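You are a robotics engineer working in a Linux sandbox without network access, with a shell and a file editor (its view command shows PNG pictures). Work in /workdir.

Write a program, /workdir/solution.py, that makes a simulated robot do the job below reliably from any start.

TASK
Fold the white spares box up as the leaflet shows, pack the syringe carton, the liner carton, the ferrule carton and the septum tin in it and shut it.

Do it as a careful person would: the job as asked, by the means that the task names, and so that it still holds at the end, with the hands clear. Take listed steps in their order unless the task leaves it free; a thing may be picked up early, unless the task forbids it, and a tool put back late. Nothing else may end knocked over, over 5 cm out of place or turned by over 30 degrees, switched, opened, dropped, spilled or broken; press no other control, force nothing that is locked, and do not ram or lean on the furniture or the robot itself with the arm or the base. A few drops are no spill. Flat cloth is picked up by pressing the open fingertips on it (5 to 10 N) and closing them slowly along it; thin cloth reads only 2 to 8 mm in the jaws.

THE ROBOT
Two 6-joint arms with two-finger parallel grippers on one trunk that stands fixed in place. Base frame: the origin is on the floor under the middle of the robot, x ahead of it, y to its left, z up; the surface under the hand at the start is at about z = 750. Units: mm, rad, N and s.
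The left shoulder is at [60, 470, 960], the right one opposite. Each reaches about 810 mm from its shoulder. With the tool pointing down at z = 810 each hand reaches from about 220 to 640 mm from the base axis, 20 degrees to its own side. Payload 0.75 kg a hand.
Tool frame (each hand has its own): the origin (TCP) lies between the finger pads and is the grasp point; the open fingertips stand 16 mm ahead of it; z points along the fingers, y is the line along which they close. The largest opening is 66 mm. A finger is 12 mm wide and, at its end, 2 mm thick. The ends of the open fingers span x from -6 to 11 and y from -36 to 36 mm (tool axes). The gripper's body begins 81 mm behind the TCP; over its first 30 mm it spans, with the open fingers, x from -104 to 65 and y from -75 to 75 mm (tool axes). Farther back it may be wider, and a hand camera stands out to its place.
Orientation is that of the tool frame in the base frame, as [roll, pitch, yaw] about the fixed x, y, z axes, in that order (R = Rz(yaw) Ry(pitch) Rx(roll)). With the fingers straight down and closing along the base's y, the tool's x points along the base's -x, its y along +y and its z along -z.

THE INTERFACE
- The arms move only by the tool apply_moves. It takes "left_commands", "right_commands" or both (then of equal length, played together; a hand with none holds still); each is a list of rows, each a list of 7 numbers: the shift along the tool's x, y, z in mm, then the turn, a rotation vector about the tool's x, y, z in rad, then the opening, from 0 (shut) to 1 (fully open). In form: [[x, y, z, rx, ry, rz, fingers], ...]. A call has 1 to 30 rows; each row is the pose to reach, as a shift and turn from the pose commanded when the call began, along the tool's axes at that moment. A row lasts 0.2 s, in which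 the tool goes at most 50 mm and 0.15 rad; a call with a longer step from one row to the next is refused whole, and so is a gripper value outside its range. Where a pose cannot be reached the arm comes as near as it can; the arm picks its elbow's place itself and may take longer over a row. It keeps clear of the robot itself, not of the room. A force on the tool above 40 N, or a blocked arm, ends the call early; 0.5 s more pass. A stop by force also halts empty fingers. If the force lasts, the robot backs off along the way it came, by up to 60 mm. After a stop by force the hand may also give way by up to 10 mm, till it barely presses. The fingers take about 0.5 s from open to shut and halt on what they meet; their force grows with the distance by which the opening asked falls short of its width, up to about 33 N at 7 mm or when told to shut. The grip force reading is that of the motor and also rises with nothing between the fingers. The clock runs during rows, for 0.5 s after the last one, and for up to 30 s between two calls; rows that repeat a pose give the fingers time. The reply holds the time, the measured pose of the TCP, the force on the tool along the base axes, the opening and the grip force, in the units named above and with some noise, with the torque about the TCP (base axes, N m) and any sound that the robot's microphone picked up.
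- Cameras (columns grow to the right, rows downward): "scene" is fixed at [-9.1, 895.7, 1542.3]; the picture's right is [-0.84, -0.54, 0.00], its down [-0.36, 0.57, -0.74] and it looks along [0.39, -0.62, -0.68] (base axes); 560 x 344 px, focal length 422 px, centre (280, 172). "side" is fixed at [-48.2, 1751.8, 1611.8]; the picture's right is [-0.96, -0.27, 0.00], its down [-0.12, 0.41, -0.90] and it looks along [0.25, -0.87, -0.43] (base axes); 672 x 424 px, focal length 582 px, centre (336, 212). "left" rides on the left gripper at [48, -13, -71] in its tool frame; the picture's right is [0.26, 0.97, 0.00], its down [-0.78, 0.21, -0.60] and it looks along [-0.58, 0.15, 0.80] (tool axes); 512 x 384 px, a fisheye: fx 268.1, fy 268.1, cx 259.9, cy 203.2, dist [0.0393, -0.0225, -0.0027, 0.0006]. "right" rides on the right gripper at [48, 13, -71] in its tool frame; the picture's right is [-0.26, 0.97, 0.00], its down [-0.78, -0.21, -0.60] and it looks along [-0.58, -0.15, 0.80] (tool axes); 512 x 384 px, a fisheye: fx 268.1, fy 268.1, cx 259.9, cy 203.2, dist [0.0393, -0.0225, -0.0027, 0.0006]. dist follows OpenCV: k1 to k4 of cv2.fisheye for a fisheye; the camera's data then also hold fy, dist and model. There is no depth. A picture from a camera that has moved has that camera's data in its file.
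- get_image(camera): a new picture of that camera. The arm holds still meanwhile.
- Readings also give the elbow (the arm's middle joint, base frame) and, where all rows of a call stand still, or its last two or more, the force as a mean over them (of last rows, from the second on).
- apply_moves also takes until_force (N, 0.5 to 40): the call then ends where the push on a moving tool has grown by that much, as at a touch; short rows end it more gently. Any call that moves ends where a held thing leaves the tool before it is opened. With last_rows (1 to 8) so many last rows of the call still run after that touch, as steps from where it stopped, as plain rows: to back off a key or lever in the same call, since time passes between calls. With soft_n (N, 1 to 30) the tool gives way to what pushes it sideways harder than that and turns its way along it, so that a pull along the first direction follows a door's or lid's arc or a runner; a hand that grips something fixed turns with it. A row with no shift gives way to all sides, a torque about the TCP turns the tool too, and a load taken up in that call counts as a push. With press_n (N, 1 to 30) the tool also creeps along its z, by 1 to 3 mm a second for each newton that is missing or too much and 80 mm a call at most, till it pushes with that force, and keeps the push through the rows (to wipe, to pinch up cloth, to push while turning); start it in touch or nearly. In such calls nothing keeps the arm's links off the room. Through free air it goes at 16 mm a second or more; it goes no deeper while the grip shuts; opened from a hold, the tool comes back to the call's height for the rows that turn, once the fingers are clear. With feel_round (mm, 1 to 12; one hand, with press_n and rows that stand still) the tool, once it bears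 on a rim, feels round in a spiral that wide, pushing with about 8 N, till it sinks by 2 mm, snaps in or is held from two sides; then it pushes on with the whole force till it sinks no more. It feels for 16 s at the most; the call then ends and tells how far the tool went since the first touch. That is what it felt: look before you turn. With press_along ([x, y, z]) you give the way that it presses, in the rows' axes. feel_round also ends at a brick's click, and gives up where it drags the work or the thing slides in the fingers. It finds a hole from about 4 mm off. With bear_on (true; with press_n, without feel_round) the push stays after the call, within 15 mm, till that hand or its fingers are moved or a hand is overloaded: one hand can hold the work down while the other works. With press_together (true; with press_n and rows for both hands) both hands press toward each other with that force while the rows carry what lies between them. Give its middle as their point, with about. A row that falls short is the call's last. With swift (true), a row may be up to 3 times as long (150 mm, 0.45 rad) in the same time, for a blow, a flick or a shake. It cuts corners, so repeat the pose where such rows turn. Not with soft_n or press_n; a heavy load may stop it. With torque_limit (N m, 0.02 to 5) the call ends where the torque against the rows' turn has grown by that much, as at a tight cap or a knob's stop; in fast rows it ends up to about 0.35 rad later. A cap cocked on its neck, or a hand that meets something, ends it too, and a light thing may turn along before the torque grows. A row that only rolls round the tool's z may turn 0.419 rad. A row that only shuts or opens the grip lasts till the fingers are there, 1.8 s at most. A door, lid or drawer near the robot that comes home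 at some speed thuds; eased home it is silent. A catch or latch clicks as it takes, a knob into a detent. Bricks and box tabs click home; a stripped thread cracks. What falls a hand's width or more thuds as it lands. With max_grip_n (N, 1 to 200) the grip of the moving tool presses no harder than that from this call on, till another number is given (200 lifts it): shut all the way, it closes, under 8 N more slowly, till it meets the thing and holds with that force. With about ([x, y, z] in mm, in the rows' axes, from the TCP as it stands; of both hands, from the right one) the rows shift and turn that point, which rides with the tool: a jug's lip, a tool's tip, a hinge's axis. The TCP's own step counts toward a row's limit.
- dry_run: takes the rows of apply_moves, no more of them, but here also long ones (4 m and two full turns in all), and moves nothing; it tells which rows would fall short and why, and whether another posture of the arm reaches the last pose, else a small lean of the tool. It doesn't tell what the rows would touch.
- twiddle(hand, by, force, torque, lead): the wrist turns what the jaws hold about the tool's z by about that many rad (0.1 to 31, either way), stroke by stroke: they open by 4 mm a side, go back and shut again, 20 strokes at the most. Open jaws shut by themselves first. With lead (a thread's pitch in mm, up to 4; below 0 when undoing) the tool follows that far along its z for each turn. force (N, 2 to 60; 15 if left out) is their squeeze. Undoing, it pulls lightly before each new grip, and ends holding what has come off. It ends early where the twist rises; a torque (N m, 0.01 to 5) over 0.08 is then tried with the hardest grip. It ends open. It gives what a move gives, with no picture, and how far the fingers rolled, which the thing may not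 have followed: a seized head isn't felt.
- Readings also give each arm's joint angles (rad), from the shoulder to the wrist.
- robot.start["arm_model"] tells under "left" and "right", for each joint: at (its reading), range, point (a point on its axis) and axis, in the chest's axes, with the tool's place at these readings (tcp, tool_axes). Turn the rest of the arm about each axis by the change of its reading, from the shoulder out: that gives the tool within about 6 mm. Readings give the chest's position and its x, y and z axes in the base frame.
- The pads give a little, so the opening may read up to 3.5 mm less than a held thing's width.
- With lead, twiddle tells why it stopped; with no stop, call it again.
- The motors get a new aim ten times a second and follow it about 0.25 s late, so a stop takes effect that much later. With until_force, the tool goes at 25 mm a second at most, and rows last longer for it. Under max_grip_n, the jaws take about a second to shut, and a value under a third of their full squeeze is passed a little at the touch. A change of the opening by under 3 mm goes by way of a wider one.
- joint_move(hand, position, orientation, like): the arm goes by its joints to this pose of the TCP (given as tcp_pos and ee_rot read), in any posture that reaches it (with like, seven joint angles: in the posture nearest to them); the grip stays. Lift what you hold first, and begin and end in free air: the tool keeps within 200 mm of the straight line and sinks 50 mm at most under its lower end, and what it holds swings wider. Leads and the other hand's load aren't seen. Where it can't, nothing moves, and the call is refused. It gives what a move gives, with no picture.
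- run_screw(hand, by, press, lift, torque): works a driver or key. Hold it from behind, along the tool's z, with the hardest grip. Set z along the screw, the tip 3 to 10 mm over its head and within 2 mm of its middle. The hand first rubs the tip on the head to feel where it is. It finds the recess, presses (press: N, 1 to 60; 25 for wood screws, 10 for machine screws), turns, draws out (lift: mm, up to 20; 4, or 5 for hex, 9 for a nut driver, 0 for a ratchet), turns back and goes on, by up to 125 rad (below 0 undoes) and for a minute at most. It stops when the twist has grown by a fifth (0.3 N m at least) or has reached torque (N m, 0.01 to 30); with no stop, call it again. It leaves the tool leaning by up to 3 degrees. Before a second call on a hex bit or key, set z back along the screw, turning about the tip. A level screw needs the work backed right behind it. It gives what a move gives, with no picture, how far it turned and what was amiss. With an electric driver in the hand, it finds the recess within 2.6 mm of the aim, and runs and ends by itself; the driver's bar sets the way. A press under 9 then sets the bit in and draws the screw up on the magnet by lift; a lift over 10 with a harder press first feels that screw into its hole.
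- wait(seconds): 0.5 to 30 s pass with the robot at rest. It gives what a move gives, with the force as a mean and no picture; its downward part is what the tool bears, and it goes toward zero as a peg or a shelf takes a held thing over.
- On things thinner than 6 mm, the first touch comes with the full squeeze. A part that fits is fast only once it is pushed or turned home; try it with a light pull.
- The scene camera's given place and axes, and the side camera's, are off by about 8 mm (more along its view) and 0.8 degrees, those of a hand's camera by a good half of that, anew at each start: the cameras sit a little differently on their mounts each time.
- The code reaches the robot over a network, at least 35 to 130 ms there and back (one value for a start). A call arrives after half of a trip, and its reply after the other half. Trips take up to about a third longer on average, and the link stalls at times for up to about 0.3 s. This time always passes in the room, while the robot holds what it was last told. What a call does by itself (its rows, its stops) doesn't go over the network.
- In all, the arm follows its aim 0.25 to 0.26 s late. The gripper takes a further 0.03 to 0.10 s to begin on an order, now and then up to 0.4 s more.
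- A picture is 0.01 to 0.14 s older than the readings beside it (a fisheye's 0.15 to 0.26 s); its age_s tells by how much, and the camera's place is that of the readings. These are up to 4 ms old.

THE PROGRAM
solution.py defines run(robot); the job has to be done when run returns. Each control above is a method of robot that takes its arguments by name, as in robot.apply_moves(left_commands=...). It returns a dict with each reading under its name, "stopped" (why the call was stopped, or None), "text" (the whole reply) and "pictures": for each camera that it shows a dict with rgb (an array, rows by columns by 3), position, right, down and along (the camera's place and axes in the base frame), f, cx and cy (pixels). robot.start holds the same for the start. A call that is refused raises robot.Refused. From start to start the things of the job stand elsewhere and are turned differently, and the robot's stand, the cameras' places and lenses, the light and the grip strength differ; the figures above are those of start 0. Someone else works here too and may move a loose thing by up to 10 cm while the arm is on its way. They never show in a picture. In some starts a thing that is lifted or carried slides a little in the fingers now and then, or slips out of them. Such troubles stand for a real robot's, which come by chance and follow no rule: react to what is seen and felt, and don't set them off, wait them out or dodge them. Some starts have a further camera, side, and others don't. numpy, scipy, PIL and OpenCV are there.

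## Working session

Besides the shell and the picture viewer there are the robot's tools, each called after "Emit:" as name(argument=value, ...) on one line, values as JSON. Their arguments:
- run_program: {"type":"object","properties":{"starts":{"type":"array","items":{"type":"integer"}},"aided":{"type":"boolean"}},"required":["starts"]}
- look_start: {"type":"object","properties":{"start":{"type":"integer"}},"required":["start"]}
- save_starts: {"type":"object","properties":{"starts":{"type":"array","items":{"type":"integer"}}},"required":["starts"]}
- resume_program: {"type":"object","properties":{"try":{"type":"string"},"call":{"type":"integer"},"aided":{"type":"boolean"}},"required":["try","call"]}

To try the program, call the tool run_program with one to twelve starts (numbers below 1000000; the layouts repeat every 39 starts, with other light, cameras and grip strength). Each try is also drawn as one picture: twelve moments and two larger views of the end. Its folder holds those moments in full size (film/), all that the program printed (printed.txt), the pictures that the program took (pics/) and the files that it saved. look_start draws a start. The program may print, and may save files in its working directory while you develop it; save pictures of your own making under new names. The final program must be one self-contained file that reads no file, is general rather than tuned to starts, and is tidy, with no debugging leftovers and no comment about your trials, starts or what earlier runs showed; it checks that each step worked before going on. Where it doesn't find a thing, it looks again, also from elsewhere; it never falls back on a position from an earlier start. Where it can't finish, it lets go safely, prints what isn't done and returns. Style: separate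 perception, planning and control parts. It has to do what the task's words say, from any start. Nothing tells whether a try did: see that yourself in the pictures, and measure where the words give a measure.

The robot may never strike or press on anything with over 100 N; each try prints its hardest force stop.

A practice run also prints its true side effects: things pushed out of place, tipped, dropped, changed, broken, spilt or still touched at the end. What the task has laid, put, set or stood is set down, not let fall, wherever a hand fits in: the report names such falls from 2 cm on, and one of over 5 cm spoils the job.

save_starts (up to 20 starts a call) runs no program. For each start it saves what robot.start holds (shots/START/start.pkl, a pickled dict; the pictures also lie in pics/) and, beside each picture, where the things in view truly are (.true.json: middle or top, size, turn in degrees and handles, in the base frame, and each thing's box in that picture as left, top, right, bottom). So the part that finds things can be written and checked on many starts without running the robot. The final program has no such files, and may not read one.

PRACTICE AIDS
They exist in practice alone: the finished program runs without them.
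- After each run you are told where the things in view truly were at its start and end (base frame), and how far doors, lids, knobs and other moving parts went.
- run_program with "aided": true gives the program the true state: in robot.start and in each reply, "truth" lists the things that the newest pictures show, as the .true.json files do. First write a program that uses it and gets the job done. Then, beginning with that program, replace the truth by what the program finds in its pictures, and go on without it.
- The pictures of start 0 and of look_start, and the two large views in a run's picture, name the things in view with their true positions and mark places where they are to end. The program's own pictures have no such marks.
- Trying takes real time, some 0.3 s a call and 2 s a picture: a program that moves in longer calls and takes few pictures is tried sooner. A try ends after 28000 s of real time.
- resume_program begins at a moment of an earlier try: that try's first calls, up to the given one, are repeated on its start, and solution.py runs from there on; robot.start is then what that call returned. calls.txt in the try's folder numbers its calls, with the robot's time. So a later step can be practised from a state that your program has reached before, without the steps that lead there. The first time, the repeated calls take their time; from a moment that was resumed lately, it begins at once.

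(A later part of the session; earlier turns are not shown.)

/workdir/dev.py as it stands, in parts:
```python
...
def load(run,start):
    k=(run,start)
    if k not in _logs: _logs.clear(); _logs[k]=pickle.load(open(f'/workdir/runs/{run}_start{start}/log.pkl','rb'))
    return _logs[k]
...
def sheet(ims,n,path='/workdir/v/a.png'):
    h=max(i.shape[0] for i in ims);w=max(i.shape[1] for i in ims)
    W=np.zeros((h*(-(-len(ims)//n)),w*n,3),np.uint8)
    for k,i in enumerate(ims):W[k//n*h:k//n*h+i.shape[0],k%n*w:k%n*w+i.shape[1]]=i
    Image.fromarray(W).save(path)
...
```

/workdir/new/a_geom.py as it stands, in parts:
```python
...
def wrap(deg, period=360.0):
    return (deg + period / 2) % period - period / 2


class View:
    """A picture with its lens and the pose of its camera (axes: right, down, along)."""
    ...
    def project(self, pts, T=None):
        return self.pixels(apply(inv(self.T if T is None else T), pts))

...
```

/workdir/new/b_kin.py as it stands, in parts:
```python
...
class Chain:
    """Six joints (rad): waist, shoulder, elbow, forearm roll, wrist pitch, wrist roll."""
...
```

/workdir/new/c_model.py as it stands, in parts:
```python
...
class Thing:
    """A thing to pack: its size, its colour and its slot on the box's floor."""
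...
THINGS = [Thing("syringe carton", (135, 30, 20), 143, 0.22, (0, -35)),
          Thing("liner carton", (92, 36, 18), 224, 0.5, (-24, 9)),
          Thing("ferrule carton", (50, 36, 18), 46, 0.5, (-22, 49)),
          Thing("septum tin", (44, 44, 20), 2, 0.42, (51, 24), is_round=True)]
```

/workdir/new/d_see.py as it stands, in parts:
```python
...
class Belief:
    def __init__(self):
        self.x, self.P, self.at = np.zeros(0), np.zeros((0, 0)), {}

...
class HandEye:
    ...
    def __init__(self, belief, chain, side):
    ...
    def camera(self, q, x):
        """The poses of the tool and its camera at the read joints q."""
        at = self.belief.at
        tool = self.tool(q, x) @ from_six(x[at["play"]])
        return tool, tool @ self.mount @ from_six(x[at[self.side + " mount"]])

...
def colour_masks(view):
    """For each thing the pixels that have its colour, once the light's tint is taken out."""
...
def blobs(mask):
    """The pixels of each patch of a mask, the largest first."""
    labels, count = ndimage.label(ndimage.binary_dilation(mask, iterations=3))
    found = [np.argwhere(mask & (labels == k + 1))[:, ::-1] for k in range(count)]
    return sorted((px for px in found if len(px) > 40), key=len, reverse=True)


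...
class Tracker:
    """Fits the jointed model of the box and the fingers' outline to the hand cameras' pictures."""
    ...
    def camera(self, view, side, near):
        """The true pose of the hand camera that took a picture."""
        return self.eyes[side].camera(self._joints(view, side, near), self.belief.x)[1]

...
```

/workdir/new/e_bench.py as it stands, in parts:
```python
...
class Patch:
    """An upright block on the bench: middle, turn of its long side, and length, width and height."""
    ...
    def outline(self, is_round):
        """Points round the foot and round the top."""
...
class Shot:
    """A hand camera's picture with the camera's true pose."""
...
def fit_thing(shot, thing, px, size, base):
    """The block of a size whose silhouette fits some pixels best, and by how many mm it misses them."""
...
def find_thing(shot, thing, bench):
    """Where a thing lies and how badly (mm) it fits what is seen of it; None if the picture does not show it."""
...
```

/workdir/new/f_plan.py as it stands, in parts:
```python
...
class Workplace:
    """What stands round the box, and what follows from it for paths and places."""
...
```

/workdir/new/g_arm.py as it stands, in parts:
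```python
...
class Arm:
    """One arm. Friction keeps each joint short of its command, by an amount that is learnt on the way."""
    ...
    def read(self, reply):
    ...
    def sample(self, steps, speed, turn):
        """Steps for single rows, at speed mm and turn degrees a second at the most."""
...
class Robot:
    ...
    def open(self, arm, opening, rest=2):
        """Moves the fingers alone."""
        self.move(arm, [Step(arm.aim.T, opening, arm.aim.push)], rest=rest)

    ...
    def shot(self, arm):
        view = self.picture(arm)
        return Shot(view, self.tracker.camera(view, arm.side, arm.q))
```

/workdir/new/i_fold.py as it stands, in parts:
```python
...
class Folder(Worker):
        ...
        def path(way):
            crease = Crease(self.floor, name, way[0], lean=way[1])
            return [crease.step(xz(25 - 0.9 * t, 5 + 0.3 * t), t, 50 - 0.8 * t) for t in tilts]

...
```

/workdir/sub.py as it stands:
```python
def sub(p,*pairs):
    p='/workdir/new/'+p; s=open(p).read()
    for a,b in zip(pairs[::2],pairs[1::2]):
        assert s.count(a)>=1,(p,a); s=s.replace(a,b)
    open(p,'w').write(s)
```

View /workdir/runs/087_start3/film.png

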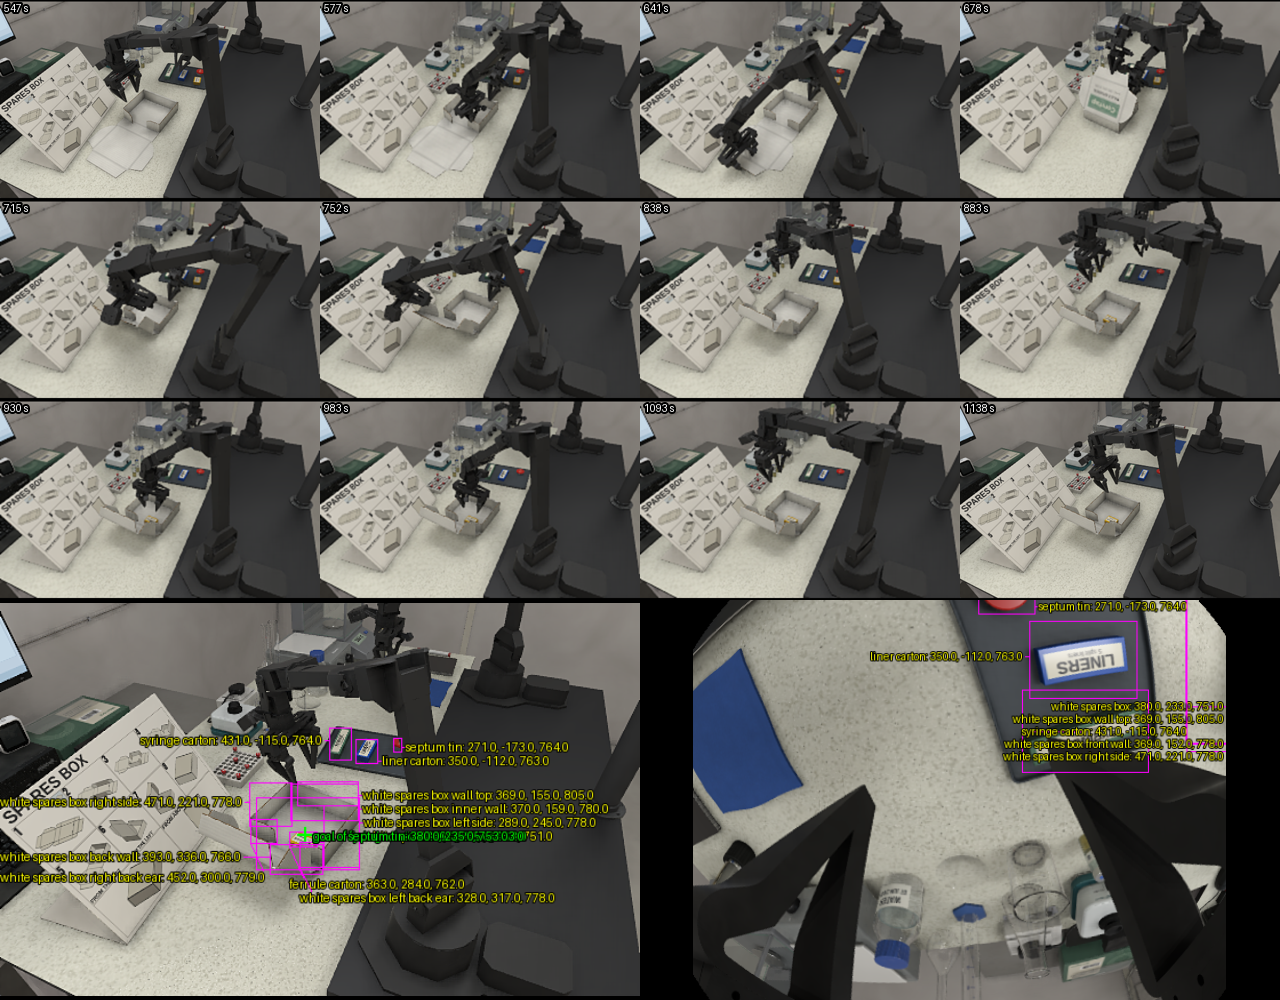

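```bash
cd /workdir; ls runs/087_start3/pics | head -40; cat new/c_model.py; sed -n 1,146p new/a_geom.py | grep -n "^def \|^class " ; grep -n "colour_masks" -A32 new/d_see.py | head -80; cat dev.py
```

```text
459_right.json
459_right.png
461_right.json
461_right.png
463_right.json
463_right.png
465_right.json
465_right.png
467_right.json
467_right.png
470_left.json
470_left.png
472_left.json
472_left.png
474_left.json
474_left.png
476_left.json
476_left.png
478_left.json
478_left.png
482_left.json
482_left.png
484_left.json
484_left.png
490_left.json
490_left.png
496_left.json
496_left.png
497_left.json
497_left.png
500_right.json
500_right.png
502_right.json
502_right.png
504_right.json
504_right.png
507_right.json
507_right.png
509_right.json
509_right.png


# =====================================================================================
# The box: panels of the blank in the floor's frame (x to its right, y to its back, z up)
# =====================================================================================

TABLE_Z = 750.0
CARD = 2.9          # thickness of the card


class Panel:
    def __init__(self, parent, outline, hinge=None, outward=None):
        """The outline is convex; the hinge is a point of the crease, outward leads away from it."""
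        self.parent = parent
        self.outline = np.array(outline, float)
        if cv2.contourArea(self.outline.astype(np.float32), True) < 0:
            self.outline = self.outline[::-1]
        sides = np.roll(self.outline, -1, 0) - self.outline
        self.normals = np.c_[sides[:, 1], -sides[:, 0]] / np.linalg.norm(sides, axis=1)[:, None]
        self.offsets = (self.normals * self.outline).sum(1)
        if parent:
            self.hinge, self.outward = vec(*hinge, CARD / 2), vec(*outward, 0)
            self.axis = np.cross(self.outward, Z)
            self.length = float((self.outline @ outward).max() - np.dot(hinge, outward))

    def outside(self, xy):
        """How far points of the panel's plane lie beyond its outline."""
        return (xy @ self.normals.T - self.offsets).max(-1)


def _blank():
    def across(*half):
        return list(half) + [(-x, y) for x, y in reversed(half)]

    panels = {"floor": Panel(None, across((91.5, -81.5), (91.5, 81.5))),
              "front": Panel("floor", across((92.5, -134.7), (92.5, -81.5)), (0, -81.5), (0, -1)),
              "top": Panel("front", across((89, -141.5), (89, -134.7)), (0, -134.7), (0, -1)),
              "inner": Panel("top", across((85.5, -191.3), (88.5, -141.5)), (0, -141.5), (0, -1)),
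              "back": Panel("floor", across((92, 81.5), (92, 135)), (0, 81.5), (0, 1)),
              "lid": Panel("back", across((87.5, 135), (87.5, 288)), (0, 135), (0, 1)),
              "flap": Panel("lid", across((83.5, 288), (71.5, 333.5)), (0, 288), (0, 1))}
    ear = [(95, 78), (142.5, 78), (142, 121.5), (133, 137.7), (95, 137.7)]
    wing = [(87.5, 142.3), (101, 146.7), (112, 156.7), (124, 173.3), (132.5, 191.7), (132.5, 265.7), (87.5, 282)]
    for s, tag in ((-1, "l"), (1, "r")):
        side = [(s * x, y) for x, y in ((91.5, -78), (144.7, -78), (144.7, 78), (91.5, 78))]
        panels["side_" + tag] = Panel("floor", side, (s * 91.5, 0), (s, 0))
        for e, end in ((-1, "f"), (1, "b")):
            panels["ear_" + tag + end] = Panel("side_" + tag, [(s * x, e * y) for x, y in ear], (s * 118, e * 78), (0, e))
        panels["wing_" + tag] = Panel("lid", [(s * x, y) for x, y in wing], (s * 87.5, 212), (s, 0))
    return panels


PANELS = _blank()
NAMES = list(PANELS)
HINGES = NAMES[1:]


def carried_by(hinge, name):
    while name and name != hinge:
        name = PANELS[name].parent
    return name == hinge


def panel_poses(floor, angles):
    """Pose of every panel's flat coordinates, from the floor's pose and the folds' angles."""
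    poses = {"floor": floor}
    for name in HINGES:
        p = PANELS[name]
        poses[name] = poses[p.parent] @ turn_about(p.hinge, p.axis, angles.get(name, 0.0))
    return poses


def finger_corners(opening, side):
    """Corners of the last 30 mm of a finger in the tool's frame; side is the sign of its y."""
    half = opening / 2
    return np.array([(x, side * (half + y), TIP) for x in (-2.2, 7.45) for y in (0, 2.4)]
                    + [(x, side * (half + y), TIP - 30) for x in (-12.75, 13.75) for y in (2.85, 14.6)])


class Thing:
    """A thing to pack: its size, its colour and its slot on the box's floor."""

    def __init__(self, name, size, hue, saturation, slot, is_round=False):
        self.name, self.size, self.slot, self.is_round = name, size, slot, is_round
        self.hue, self.saturation = hue, saturation


THINGS = [Thing("syringe carton", (135, 30, 20), 143, 0.22, (0, -35)),
          Thing("liner carton", (92, 36, 18), 224, 0.5, (-24, 9)),
          Thing("ferrule carton", (50, 36, 18), 46, 0.5, (-22, 49)),
          Thing("septum tin", (44, 44, 20), 2, 0.42, (51, 24), is_round=True)]
12:class Trouble(Exception):
23:def vec(*v):
27:def unit(v):
32:def sin(deg):
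36:def cos(deg):
40:def rot(axis, deg):
44:def pose(R=None, p=(0, 0, 0)):
52:def inv(T):
56:def apply(T, pts):
60:def turn_about(point, axis, deg):
65:def to_six(T):
70:def from_six(v):
74:def blend(A, B, t):
79:def flat_pose(x, y, z, yaw):
83:def yaw_of(T):
87:def wrap(deg, period=360.0):
91:class View:
161:def colour_masks(view):
162-    """For each thing the pixels that have its colour, once the light's tint is taken out."""
163-    rgb = cv2.GaussianBlur(view.rgb.astype(np.float32), (0, 0), 0.6)
164-    darkest = rgb.min(2)
165-    white = np.median(rgb[darkest >= np.percentile(darkest, 85)], 0)
166-    hue, saturation, value = cv2.split(cv2.cvtColor(rgb / white, cv2.COLOR_RGB2HSV))
167-    return {thing: ndimage.binary_opening((np.abs(wrap(hue - thing.hue)) < 20) & (saturation > thing.saturation)
168-                                          & (saturation * value > 0.25 * thing.saturation + 0.02), np.ones((2, 2)))
169-            for thing in THINGS}
170-
171-
172-def blobs(mask):
173-    """The pixels of each patch of a mask, the largest first."""
174-    labels, count = ndimage.label(ndimage.binary_dilation(mask, iterations=3))
175-    found = [np.argwhere(mask & (labels == k + 1))[:, ::-1] for k in range(count)]
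176-    return sorted((px for px in found if len(px) > 40), key=len, reverse=True)
177-
178-
179-class EdgeImage:
180-    """Responses of a picture to dark lines and plain edges, across given pieces of line."""
181-
182-    STEP = 0.5
183-
184-    def __init__(self, view):
185-        self.view = view
186-        rgb = view.rgb.astype(np.float32)
187-        self.log = np.log(rgb + 8)
188-        bright = np.percentile(rgb.max(2), 85)
189-        dark = ndimage.binary_opening(rgb.max(2) < 0.36 * bright, iterations=3)
190-        covered = dark.astype(np.uint8)
191:        for mask in colour_masks(view).values():
192-            for px in blobs(mask):
193-                cv2.fillConvexPoly(covered, cv2.convexHull(px.astype(np.int32)), 1)
194-        clear = ~ndimage.binary_dilation(covered, iterations=4)
195-        self.burnt = ndimage.uniform_filter((rgb.min(2) > 243).astype(np.float32), 7)
196-        clear[:3], clear[-3:], clear[:, :3], clear[:, -3:] = False, False, False, False
197-        self.clear = clear.astype(np.float32)
198-
199-    def respond(self, line, normal, width, reach):
200-        """line: pixels along each piece. Gives the offsets and the response at each of them."""
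201-        pad = 20
202-        offsets = np.arange(-np.ceil(reach / self.STEP) - pad, np.ceil(reach / self.STEP) + pad + 1) * self.STEP
203-        px = line[:, :, None, :] + offsets[None, None, :, None] * normal[:, None, None, :]
204-        strips = self.view.sample(self.log, px)
205-        profile = 0.5 * (strips.mean(1) + np.median(strips, 1))
206-        grey = profile.mean(2)
207-        tint = profile - grey[..., None]
208-        response = np.zeros(grey.shape)
209-        scale = np.where(width > 0, np.clip(np.round(0.8 * width) / 2, 1.0, 4.0), 0.0)
210-        for s in np.unique(scale):
211-            k, sigma = scale == s, max(s, 1.0) / self.STEP
212-            if s > 0:
213-                response[k] = 2.5 * sigma**2 * ndimage.gaussian_filter1d(grey[k], sigma, 1, order=2)
214-            else:
215-                slope, hue = (ndimage.gaussian_filter1d(v[k], sigma, 1, order=1) for v in (grey, tint))
216-                response[k] = 2.0 * sigma * np.sqrt(slope**2 + 4 * (hue**2).sum(2))
217-        response *= self.view.sample(self.clear, px).min(1) > 0.99
218-        return offsets[pad:-pad], response[:, pad:-pad]
219-
220-    def by_direction(self, count=12):
221-        """For lines of each direction, how much more than usual the picture shows one near each pixel."""
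222-        grey = cv2.GaussianBlur(self.log.mean(2), (0, 0), 1.2)
223-        gx, gy = (cv2.Sobel(grey, -1, *order) / 8 for order in ((1, 0), (0, 1)))
import sys,pickle,json,glob,time
for f in sorted(glob.glob('/workdir/new/[a-y]_*.py')): exec(open(f).read())
from PIL import Image
np.set_printoptions(suppress=True,linewidth=200)
_logs={}
def load(run,start):
    k=(run,start)
    if k not in _logs: _logs.clear(); _logs[k]=pickle.load(open(f'/workdir/runs/{run}_start{start}/log.pkl','rb'))
    return _logs[k]
def case(run,start,n):
    log=load(run,start); d=pickle.load(open(f'/workdir/runs/{run}_start{start}/see_{n}.pkl','rb')); st=log[0][2]
    first=int(next(l for l in open(f'/workdir/runs/{run}_start{start}/more.txt') if l[0].isdigit()).split()[0]) if st['clock']>1 else 1
    tr=Tracker({s:Chain(st,s) for s in ('left','right')}); tr.belief.x,tr.belief.P=d['x'].copy(),d['P'].copy(); r=log[n-first+1][2]
    return tr,View(r['pictures'][d['side']]),d,r
def draw(tr,v,side,near,k=1.5):
    im=cv2.resize(v.rgb,None,fx=k,fy=k,interpolation=cv2.INTER_CUBIC); P=lambda p:((np.asarray(p)+.5)*k-.5).round().astype(np.int32)
    line,normal,width,zoom,J=tr._predict(v,side,tr._joints(v,side,near),tr.belief.x); image=EdgeImage(v)
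    off,resp=image.respond(line,normal,width,6); o,h=best_peaks(off,resp,np.full(len(line),1.5),0.018); clear=v.sample(image.clear,line).min(1)>.99
    for l,oo,hh,c in zip(line,o,h,clear):
        if c: cv2.polylines(im,[P(l[3:-3])],False,(0,200,0) if hh>0 and abs(oo)<2 else (255,0,0))
    return im
def sheet(ims,n,path='/workdir/v/a.png'):
    h=max(i.shape[0] for i in ims);w=max(i.shape[1] for i in ims)
    W=np.zeros((h*(-(-len(ims)//n)),w*n,3),np.uint8)
    for k,i in enumerate(ims):W[k//n*h:k//n*h+i.shape[0],k%n*w:k%n*w+i.shape[1]]=i
    Image.fromarray(W).save(path)
if __name__=='__main__':
    ims=[]
    for n in sys.argv[3:]:
        tr,v,d,r=case(sys.argv[1],int(sys.argv[2]),int(n)); ok=tr.see_box(v,d['side'],d['near'],d['guesses']); print(n,ok,np.round(tr.quality,2),tr.floor()[:2,3].round())
        ims.append(draw(tr,v,d['side'],d['near'],1.5 if len(sys.argv)<8 else 1))
    sheet(ims,2 if len(ims)<5 else 3)
```

```bash
cd /workdir; cat > devp.py <<'EOF'
import sys
exec(open('/workdir/dev.py').read().split("if __name__")[0])
def shots(run,start,state=None):
    log=load(run,start); st=log[0][2]; D=f'/workdir/runs/{run}_start{start}/'
    d=pickle.load(open(state or D+'state_wings.pkl','rb')); first=d['n'] if st['clock']>1 else 0
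    st={**d['start'],**st}
    chains={s:Chain(st,s) for s in ('left','right')}; tr=Tracker(chains); tr.belief.x,tr.belief.P=d['x'],d['P']
    arms={s:Arm(st,s,chains[s],tr.eyes[s]) for s in chains}; bench=Workplace(); bench.edge,bench.tray=d['edge'],Patch(*d['tray'])
    out={}
    for k,(f,a,r) in enumerate(log[1:],first+1):
        if f=='get_image':
            s=a['camera']; v=View(r['pictures'][s]); out[k]=(Shot(v,tr.camera(v,s,arms[s].q)),s,{t['name']:t for t in r.get('truth') or []})
        else:
            for arm in arms.values(): arm.read(r)
    return out,bench
def show(shot,bench,truth,k=1.25):
    im=cv2.resize(shot.view.rgb,None,fx=k,fy=k); s=''
    for th in THINGS:
        fit=find_thing(shot,th,bench)
        if fit:
            p=fit[0]; px=shot.view.project(p.outline(th.is_round),shot.camera)
            for q in px: cv2.circle(im,tuple((q*k).round().astype(int).tolist()),2,(255,0,255),-1)
            t=truth.get(th.name); s+=f" | {th.name[:4]} {p.middle.round()} y{p.yaw%180:.0f} {p.size[1]:.0f} m{fit[1]:.1f}"+(f" d{(p.middle-t['centre'][:2]).round()}" if t else '')
    return im,s
if __name__=='__main__':
    state=[a for a in sys.argv if a.endswith('.pkl')]; args=[a for a in sys.argv[3:] if not a.endswith('.pkl')]
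    S,bench=shots(sys.argv[1],int(sys.argv[2]),state[0] if state else None); ims=[]
    for n in map(int,args):
        if n not in S: print(n,'no picture',[k for k in S if abs(k-n)<8]); continue
        im,s=show(S[n][0],bench,S[n][2],1.25 if len(args)<5 else 0.85); print(n,S[n][1],s); ims.append(im)
    sheet(ims,2 if len(ims)<5 else 3)
EOF
python3 devp.py 087 3 runs/086_start3/state_wings.pkl 404 406 408 410 412 415 417 419 426 428 434 441
```

```text
404 right  | syri [ 428. -114.] y98 30 m7.2 d[-3.  1.] | line [ 348. -109.] y92 36 m2.5 d[-2.  3.]
406 right  | syri [ 421. -113.] y90 30 m7.8 d[-10.   2.]
408 right 
410 right  | syri [414. -83.] y83 30 m18.8 d[-17.  32.] | line [ 348. -106.] y92 36 m1.7 d[-2.  6.] | ferr [268. -73.] y126 18 m6.0 d[ 4. 14.] | sept [ 270. -170.] y22 44 m2.7 d[-1.  3.]
412 right  | syri [ 405. -136.] y97 30 m21.7 d[-26. -21.] | line [ 347. -115.] y92 36 m5.2 d[-3. -3.] | sept [ 270. -169.] y180 44 m4.3 d[-1.  4.]
415 left  | syri [ 430. -111.] y97 30 m4.1 d[-1.  4.] | line [ 349. -109.] y92 36 m1.5 d[-1.  3.]
417 left  | syri [428. -85.] y98 30 m17.2 d[-3. 30.] | line [364. -96.] y105 36 m11.5 d[14. 16.]
419 left  | syri [ 430. -109.] y98 30 m7.2 d[-1.  6.]
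426 left  | line [ 347. -111.] y93 36 m2.6 d[-3.  1.] | ferr [262. -85.] y98 36 m1.0 d[-2.  2.] | sept [ 276. -170.] y23 44 m9.4 d[5. 3.]
428 left  | line [ 347. -109.] y90 36 m1.8 d[-3.  3.] | ferr [262. -85.] y99 36 m1.1 d[-2.  2.] | sept [ 269. -173.] y113 44 m4.4 d[-2. -0.]
434 left 
441 left 
```

View /workdir/v/a.png

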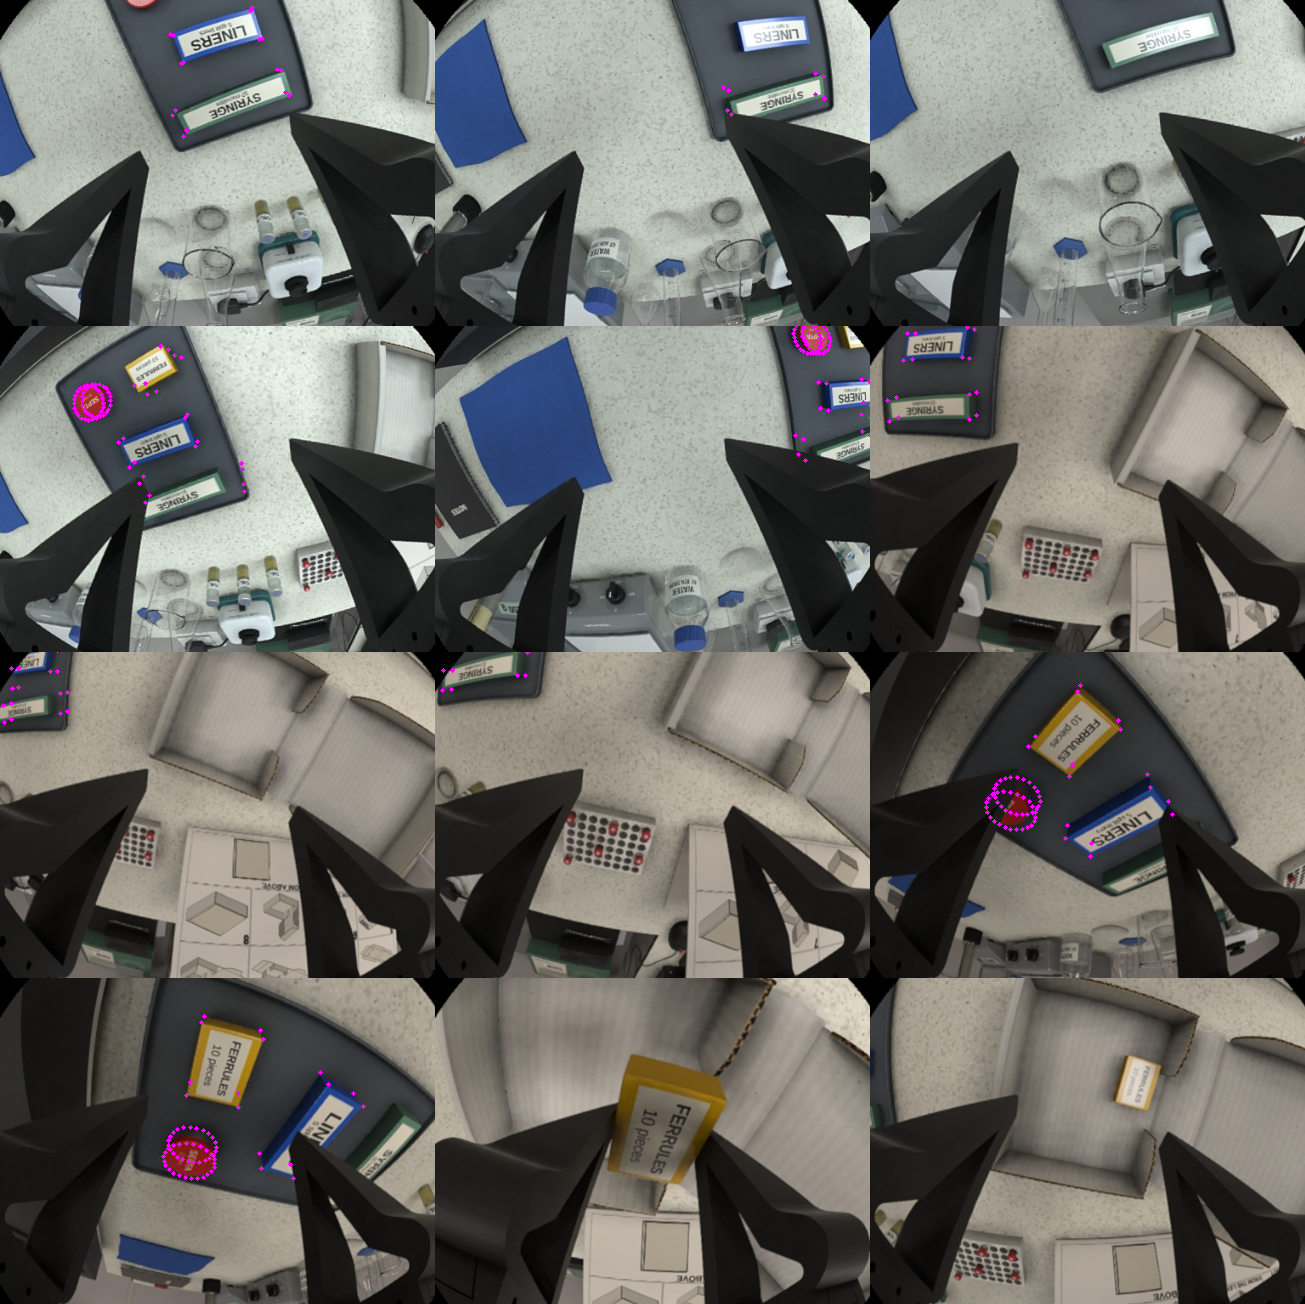

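```bash
cd /workdir; cat > t3.py <<'EOF'
exec(open('/workdir/devp.py').read().split("if __name__=='__main__':\n    state")[0])
S,bench=shots('087',3,'runs/086_start3/state_wings.pkl')
ims=[]
for n,names in ((404,(0,)),(406,(1,)),(408,(0,)),(410,(0,)),(410,(2,)),(441,(2,)),(415,(0,)),(410,(3,))):
    shot,s,truth=S[n]; v=shot.view
    rgb = cv2.GaussianBlur(v.rgb.astype(np.float32), (0, 0), 0.6); darkest = rgb.min(2)
    white = np.median(rgb[darkest >= np.percentile(darkest, 85)], 0)
    hue, sat, val = cv2.split(cv2.cvtColor(rgb / white, cv2.COLOR_RGB2HSV))
    th=THINGS[names[0]]; t=truth.get(th.name); c=v.project(np.array(t['centre'],float)[None],shot.camera)[0].round().astype(int)
    sl=(slice(max(c[1]-45,0),c[1]+45),slice(max(c[0]-80,0),c[0]+80)); 
    ch=(sat*val)[sl]; ok=np.abs(wrap(hue[sl]-th.hue))<25
    top=np.sort(ch[ok])[::-1]; print(n,th.name,white.round(),'chroma top50/200/500',top[[50,200,500]].round(2),'hue',np.percentile(hue[sl][ch>top[200]],[10,50,90]).round())
    a=v.rgb[sl]; b=np.repeat(np.clip(ch*ok*1200,0,255).astype(np.uint8)[...,None],3,2)
    ims+= [cv2.resize(x,None,fx=2,fy=2,interpolation=cv2.INTER_NEAREST) for x in (a,b)]
sheet(ims,4)
EOF
python3 t3.py; ls shots | wc -l; ls shots/3 shots/3/pics; sed -n 91,146p new/a_geom.py
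```

```text
404 syringe carton [203. 212. 202.] chroma top50/200/500 [0.16 0.15 0.14] hue [157. 159. 163.]
406 liner carton [196. 204. 195.] chroma top50/200/500 [0.57 0.47 0.36] hue [225. 226. 227.]
408 syringe carton [195. 203. 194.] chroma top50/200/500 [0.17 0.14 0.05] hue [160. 161. 163.]
410 syringe carton [219. 228. 218.] chroma top50/200/500 [0.16 0.13 0.12] hue [157. 160. 223.]
410 ferrule carton [219. 228. 218.] chroma top50/200/500 [0.66 0.56 0.44] hue [ 1.  1. 45.]
441 ferrule carton [172. 164. 150.] chroma top50/200/500 [0.5  0.4  0.32] hue [40. 41. 42.]
415 syringe carton [176. 169. 156.] chroma top50/200/500 [0.15 0.14 0.12] hue [152. 155. 157.]
410 septum tin [219. 228. 218.] chroma top50/200/500 [0.6  0.58 0.56] hue [ 1.  1. 45.]
39
shots/3:
pics
start.pkl

shots/3/pics:
000_left.json
000_left.png
000_left.true.json
000_right.json
000_right.png
000_right.true.json
000_scene.json
000_scene.png
000_scene.true.json
000_side.json
000_side.png
000_side.true.json
class View:
    """A picture with its lens and the pose of its camera (axes: right, down, along)."""

    def __init__(self, picture):
        self.rgb = np.asarray(picture["rgb"])
        self.height, self.width = self.rgb.shape[:2]
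        axes = np.c_[picture["right"], picture["down"], picture["along"]]
        self.T = pose(Rotation.from_matrix(axes).as_matrix(), picture["position"])
        self.f = vec(picture["f"], picture.get("fy", picture["f"]))
        self.c = vec(picture["cx"], picture["cy"])
        self.fisheye = picture.get("model") == "fisheye"
        self.dist = np.asarray(picture.get("dist", np.zeros(5)), float)

    def _radius(self, theta):
        t2, k = theta * theta, self.dist
        return theta * (1 + t2 * (k[0] + t2 * (k[1] + t2 * (k[2] + t2 * k[3]))))

    def pixels(self, pts):
        """Pixels of points given in the camera's frame."""
        pts = np.asarray(pts, float)
        if self.fisheye:
            r = np.hypot(pts[..., 0], pts[..., 1]) + 1e-9
            theta = np.arctan2(r, pts[..., 2])
            scale = np.where(theta < 1.35, self._radius(theta), 10.0) / r
            return pts[..., :2] * scale[..., None] * self.f + self.c
        xy = pts[..., :2] / np.maximum(pts[..., 2:], 1e-3)
        return xy * self.f + self.c

    def project(self, pts, T=None):
        return self.pixels(apply(inv(self.T if T is None else T), pts))

    def rays(self, px):
        """Unit rays of pixels in the camera's frame."""
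        xy = (np.asarray(px, float) - self.c) / self.f
        if self.fisheye:
            r = np.linalg.norm(xy, axis=-1) + 1e-9
            table = np.linspace(0, 1.35, 400)
            theta = np.interp(r, self._radius(table), table)
            return np.concatenate([xy * (np.sin(theta) / r)[..., None], np.cos(theta)[..., None]], -1)
        d = np.concatenate([xy, np.ones(xy.shape[:-1] + (1,))], -1)
        return d / np.linalg.norm(d, axis=-1, keepdims=True)

    def on_level(self, px, z, T=None):
        """Points at height z that the pixels look at."""
        T = self.T if T is None else T
        d = self.rays(px) @ T[:3, :3].T
        return T[:3, 3] + d * ((z - T[2, 3]) / np.minimum(d[..., 2], -1e-3))[..., None]

    def sample(self, image, px):
        px = np.asarray(px, np.float32)
        flat = px.reshape(-1, 2)
        n = len(flat)
        grid = np.zeros((-(-n // 1024) * 1024, 2), np.float32)
        grid[:n] = flat
        out = cv2.remap(image, grid.reshape(-1, 1024, 2), None, cv2.INTER_LINEAR)
        return out.reshape((-1,) + image.shape[2:])[:n].reshape(px.shape[:-1] + image.shape[2:])
```

View /workdir/v/a.png

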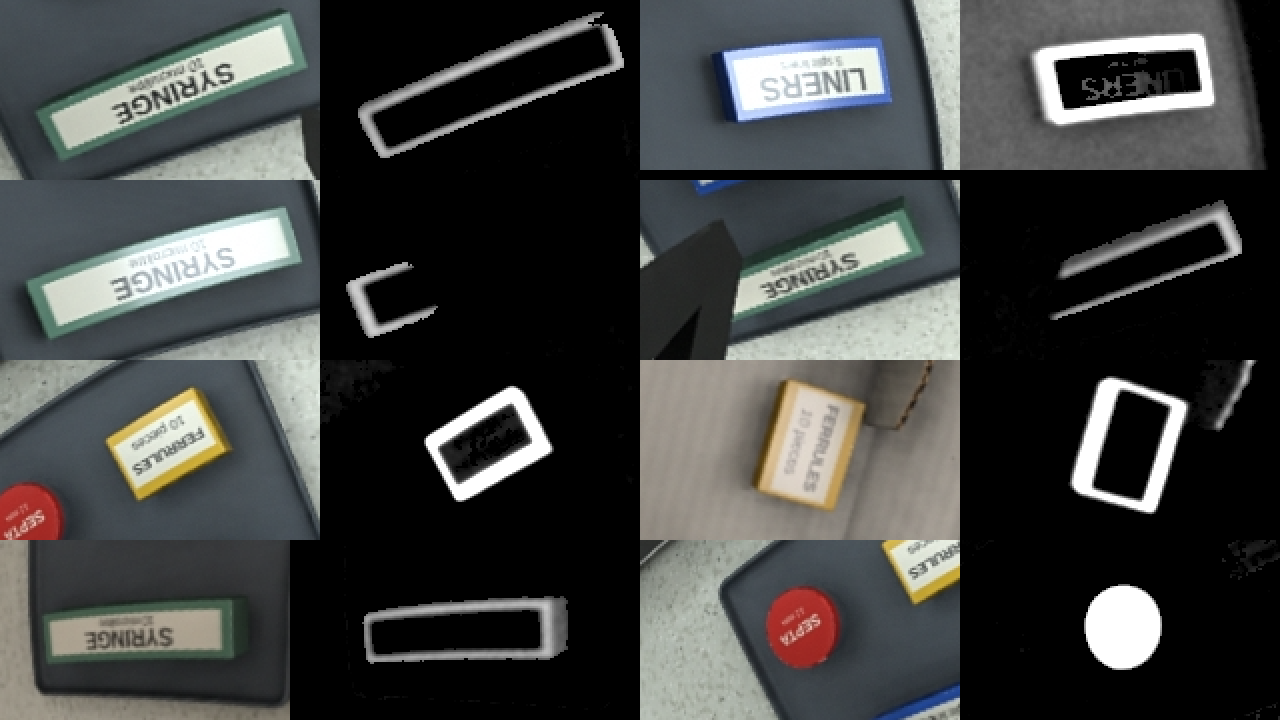

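```bash
cd /workdir; python3 -c "
import json;d=json.load(open('shots/3/pics/000_right.true.json'));print(type(d)); print([x for x in (d if isinstance(d,list) else d.get('things',d))][:2])"; cat > t4.py <<'EOF'
exec(open('/workdir/dev.py').read().split("if __name__")[0])
import os
rows={t.name:[] for t in THINGS}; crops=[]
for s in sorted(os.listdir('shots'),key=int):
  for cam in ('right','left'):
    rgb=np.array(Image.open(f'shots/{s}/pics/000_{cam}.png').convert('RGB')); d=json.load(open(f'shots/{s}/pics/000_{cam}.true.json')); d=d if isinstance(d,list) else d['things']
    f = cv2.GaussianBlur(rgb.astype(np.float32), (0, 0), 0.6); darkest = f.min(2)
    white = np.median(f[darkest >= np.percentile(darkest, 85)], 0)
    hue, sat, val = cv2.split(cv2.cvtColor(f / white, cv2.COLOR_RGB2HSV)); ch=sat*val
    for t in d:
        th=next((x for x in THINGS if x.name==t['name']),None)
        if th:
            l,tp,r,b=[int(x) for x in t['box']]; sl=(slice(max(tp,0),b),slice(max(l,0),r))
            if l<5 or tp<5 or r>507 or b>379: continue
            ok=np.abs(wrap(hue[sl]-th.hue))<(35 if th is THINGS[0] else 22); c=ch[sl][ok]
            if len(c)<80: continue
            top=np.sort(c)[::-1][60]; rows[th.name].append((int(s),top,np.median(wrap(hue[sl][ok][c>=top]-th.hue))+th.hue,np.median(sat[sl][ok][c>=top])))
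for k,v in rows.items():
    v=np.array(v); print(k,len(v),'chroma',np.percentile(v[:,1],[0,10,50,90,100]).round(2),'hue',np.percentile(v[:,2],[0,10,50,90,100]).round(),'sat',np.percentile(v[:,3],[0,10,50,90,100]).round(2))
EOF
python3 t4.py
```

```text
<class 'dict'>
[{'name': 'white spares box', 'centre': [389.0, 211.0, 751.0], 'size': [183.0, 163.0, 3.0], 'yaw': -4.0, 'tilt': 0, 'foot_top_z': [750.0, 753.0], 'box': [415, -8, 549, 158]}, {'name': 'syringe carton', 'centre': [431.0, -115.0, 764.0], 'size': [135.0, 30.0, 20.0], 'yaw': -83.0, 'tilt': 0, 'foot_top_z': [754.0, 774.0], 'box': [259, 113, 357, 168]}]Traceback (most recent call last):
  File "/workdir/t4.py", line 13, in <module>
    l,tp,r,b=[int(x) for x in t['box']]; sl=(slice(max(tp,0),b),slice(max(l,0),r))
                              ~^^^^^^^
KeyError: 'box'
```

```bash
cd /workdir; sed -i "s/        if th:/        if th and 'box' in t:/" t4.py; python3 t4.py
```

```text
syringe carton 51 chroma [0.1  0.12 0.14 0.16 0.17] hue [147. 152. 155. 158. 160.] sat [0.19 0.23 0.26 0.28 0.3 ]
liner carton 65 chroma [0.32 0.44 0.56 0.63 0.7 ] hue [220. 222. 222. 223. 224.] sat [0.61 0.66 0.72 0.76 0.79]
ferrule carton 52 chroma [0.37 0.51 0.59 0.68 0.73] hue [42. 44. 45. 46. 49.] sat [0.42 0.62 0.71 0.76 0.8 ]
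septum tin 58 chroma [0.47 0.63 0.71 0.76 0.79] hue [-2.  2.  2.  3.  3.] sat [0.49 0.77 0.82 0.83 0.84]
```

```bash
cd /workdir; python3 - <<'EOF'
from sub import sub
sub('c_model.py','''    def __init__(self, name, size, hue, saturation, slot, is_round=False):
        self.name, self.size, self.slot, self.is_round = name, size, slot, is_round
        self.hue, self.saturation = hue, saturation
''','''    def __init__(self, name, size, hues, chroma, slot, is_round=False):
        self.name, self.size, self.slot, self.is_round = name, size, slot, is_round
        self.hues, self.chroma = hues, chroma
''','''THINGS = [Thing("syringe carton", (135, 30, 20), 143, 0.22, (0, -35)),
          Thing("liner carton", (92, 36, 18), 224, 0.5, (-24, 9)),
          Thing("ferrule carton", (50, 36, 18), 46, 0.5, (-22, 49)),
          Thing("septum tin", (44, 44, 20), 2, 0.42, (51, 24), is_round=True)]''','''THINGS = [Thing("syringe carton", (135, 30, 20), (132, 188), 0.075, (0, -36)),
          Thing("liner carton", (92, 36, 18), (208, 240), 0.21, (-35, 8)),
          Thing("ferrule carton", (50, 36, 18), (36, 60), 0.24, (2, 53)),
          Thing("septum tin", (44, 44, 20), (-18, 16), 0.22, (47, 14), is_round=True)]''')
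sub('d_see.py','''    """For each thing the pixels that have its colour, once the light's tint is taken out."""''','''    """For each thing the pixels that have its colour, once the light's tint is taken out.
    Glare pales a colour but leaves its chroma; shade dims it but leaves its saturation."""''',
'''    return {thing: ndimage.binary_opening((np.abs(wrap(hue - thing.hue)) < 20) & (saturation > thing.saturation)
                                          & (saturation * value > 0.25 * thing.saturation + 0.02), np.ones((2, 2)))
            for thing in THINGS}
''','''    chroma, masks = saturation * value, {}
    for thing in THINGS:
        of_hue = (hue - thing.hues[0]) % 360 < thing.hues[1] - thing.hues[0]
        in_shade = (saturation > 2.7 * thing.chroma) & (chroma > 0.55 * thing.chroma)
        masks[thing] = ndimage.binary_opening(of_hue & ((chroma > thing.chroma) | in_shade), np.ones((2, 2)))
    return masks
''')
EOF
python3 devp.py 087 3 runs/086_start3/state_wings.pkl 404 406 408 410 412 415 417 419 426 428 434 441
cat > t5.py <<'EOF'
exec(open('/workdir/dev.py').read().split("if __name__")[0])
import os,random
random.seed(int(sys.argv[1])); ims=[]
dirs=[d for d in sorted(glob.glob('runs/0[6-8]*_start*')) if os.path.isdir(d+'/pics')]
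by={}
for d in dirs: by.setdefault(d.split('start')[1],[]).extend(glob.glob(d+'/pics/*_left.png')+glob.glob(d+'/pics/*_right.png'))
fs=[f for k,v in by.items() for f in random.sample(v,min(len(v),3))]+[f'shots/{s}/pics/000_right.png' for s in random.sample(os.listdir('shots'),9)]
class V: pass
for f in fs[:30]:
    v=V(); v.rgb=np.array(Image.open(f).convert('RGB')); im=v.rgb//2+0
    for th,c in zip(THINGS,((0,255,0),(0,128,255),(255,255,0),(255,0,0))):
        for px in blobs(colour_masks(v)[th]): im[px[:,1],px[:,0]]=c
    ims.append(cv2.resize(im,None,fx=.5,fy=.5,interpolation=cv2.INTER_AREA))
sheet(ims,6)
EOF
python3 t5.py 1
```

```text
404 right  | syri [ 428. -110.] y97 30 m1.5 d[-3.  5.] | line [ 348. -108.] y92 36 m0.8 d[-2.  4.]
406 right  | syri [ 426. -111.] y96 30 m3.9 d[-5.  4.] | line [ 348. -108.] y92 36 m1.3 d[-2.  4.]
408 right  | syri [ 434. -156.] y98 30 m31.8 d[  3. -41.]
410 right  | syri [ 427. -101.] y98 30 m7.7 d[-4. 14.] | line [ 348. -106.] y91 36 m1.7 d[-2.  6.] | ferr [262. -83.] y100 36 m1.5 d[-2.  4.] | sept [ 270. -170.] y30 44 m3.0 d[-1.  3.]
412 right  | syri [ 427. -123.] y97 30 m11.4 d[-4. -8.] | line [ 347. -112.] y93 36 m2.9 d[-3.  0.] | sept [ 271. -169.] y165 44 m4.6 d[-0.  4.]
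415 left  | syri [ 430. -111.] y96 30 m1.8 d[-1.  4.] | line [ 349. -109.] y92 36 m1.3 d[-1.  3.]
417 left  | syri [ 430. -103.] y96 30 m6.2 d[-1. 12.] | line [362. -96.] y105 36 m11.2 d[12. 16.]
419 left  | syri [ 430. -109.] y98 30 m4.0 d[-1.  6.]
426 left  | syri [ 426. -118.] y101 30 m23.9 d[-5. -3.] | line [ 347. -111.] y93 36 m2.5 d[-3.  1.] | ferr [262. -85.] y98 36 m1.2 d[-2.  2.] | sept [ 276. -169.] y98 44 m10.2 d[5. 4.]
428 left  | syri [420. -64.] y100 30 m24.6 d[-11.  51.] | line [ 347. -109.] y90 36 m1.5 d[-3.  3.] | ferr [262. -85.] y99 36 m1.1 d[-2.  2.] | sept [ 269. -173.] y45 44 m4.7 d[-2. -0.]
434 left 
441 left  | ferr [369. 286.] y172 36 m1.1 d[-3.  4.]
```

View /workdir/v/a.png

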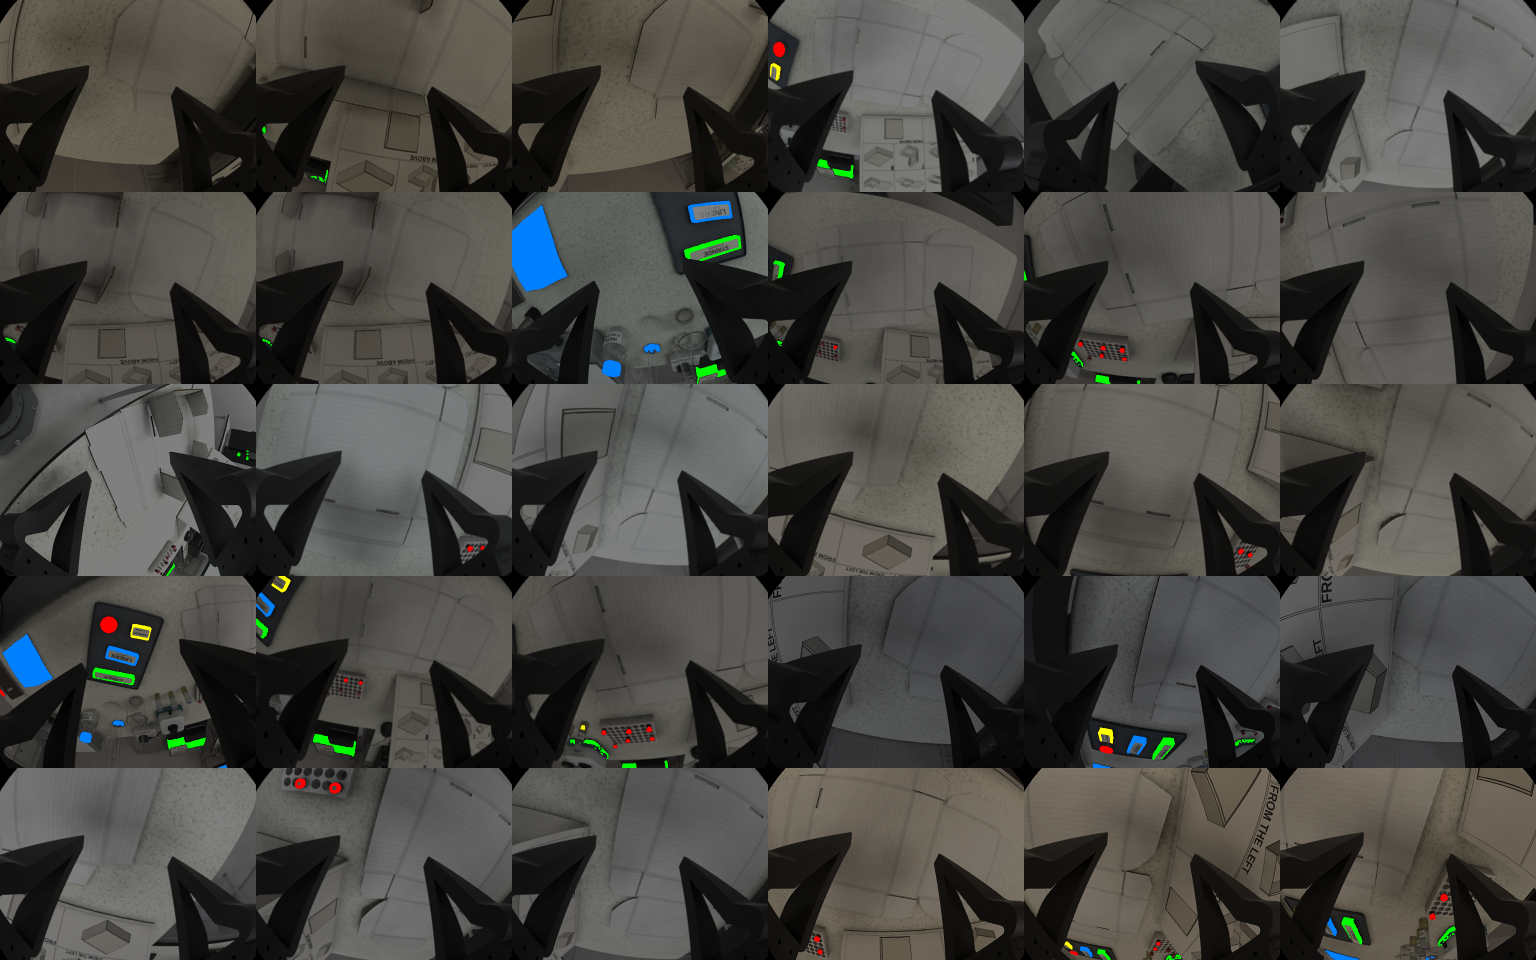

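```bash
cd /workdir; cat > t3.py <<'EOF'
exec(open('/workdir/devp.py').read().split("if __name__=='__main__':\n    state")[0])
S,bench=shots('087',3,'runs/086_start3/state_wings.pkl')
ims=[]; th=THINGS[3]
for n in (410,428,412):
    shot,s,truth=S[n]; v=shot.view; m=colour_masks(v)[th]; t=truth.get(th.name); c=v.project(np.array(t['centre'],float)[None],shot.camera)[0].round().astype(int)
    sl=(slice(max(c[1]-50,0),c[1]+50),slice(max(c[0]-50,0),c[0]+50)); px=[p for p in blobs(m) if np.linalg.norm(p.mean(0)-c)<40][0]
    ims+=[cv2.resize(np.clip(v.rgb[sl]*1.5,0,255).astype(np.uint8),None,fx=3,fy=3),cv2.resize(np.repeat(m[sl][...,None],3,2).astype(np.uint8)*255,None,fx=3,fy=3)]
    print(n,t['size'],[(h,round(fit_thing(shot,th,px,(44,44,h),24-h)[1],1)) for h in (1,4,7,10,14,20)])
sheet(ims,6)
EOF
python3 t3.py
```

```text
410 [44.0, 44.0, 20.0] [(1, 0.5), (4, 0.4), (7, 0.8), (10, 1.3), (14, 2.0), (20, 3.0)]
428 [44.0, 44.0, 20.0] [(1, 1.2), (4, 0.4), (7, 0.8), (10, 1.7), (14, 2.8), (20, 4.7)]
412 [44.0, 44.0, 20.0] [(1, 2.2), (4, 2.2), (7, 2.4), (10, 2.8), (14, 3.4), (20, 4.6)]
```

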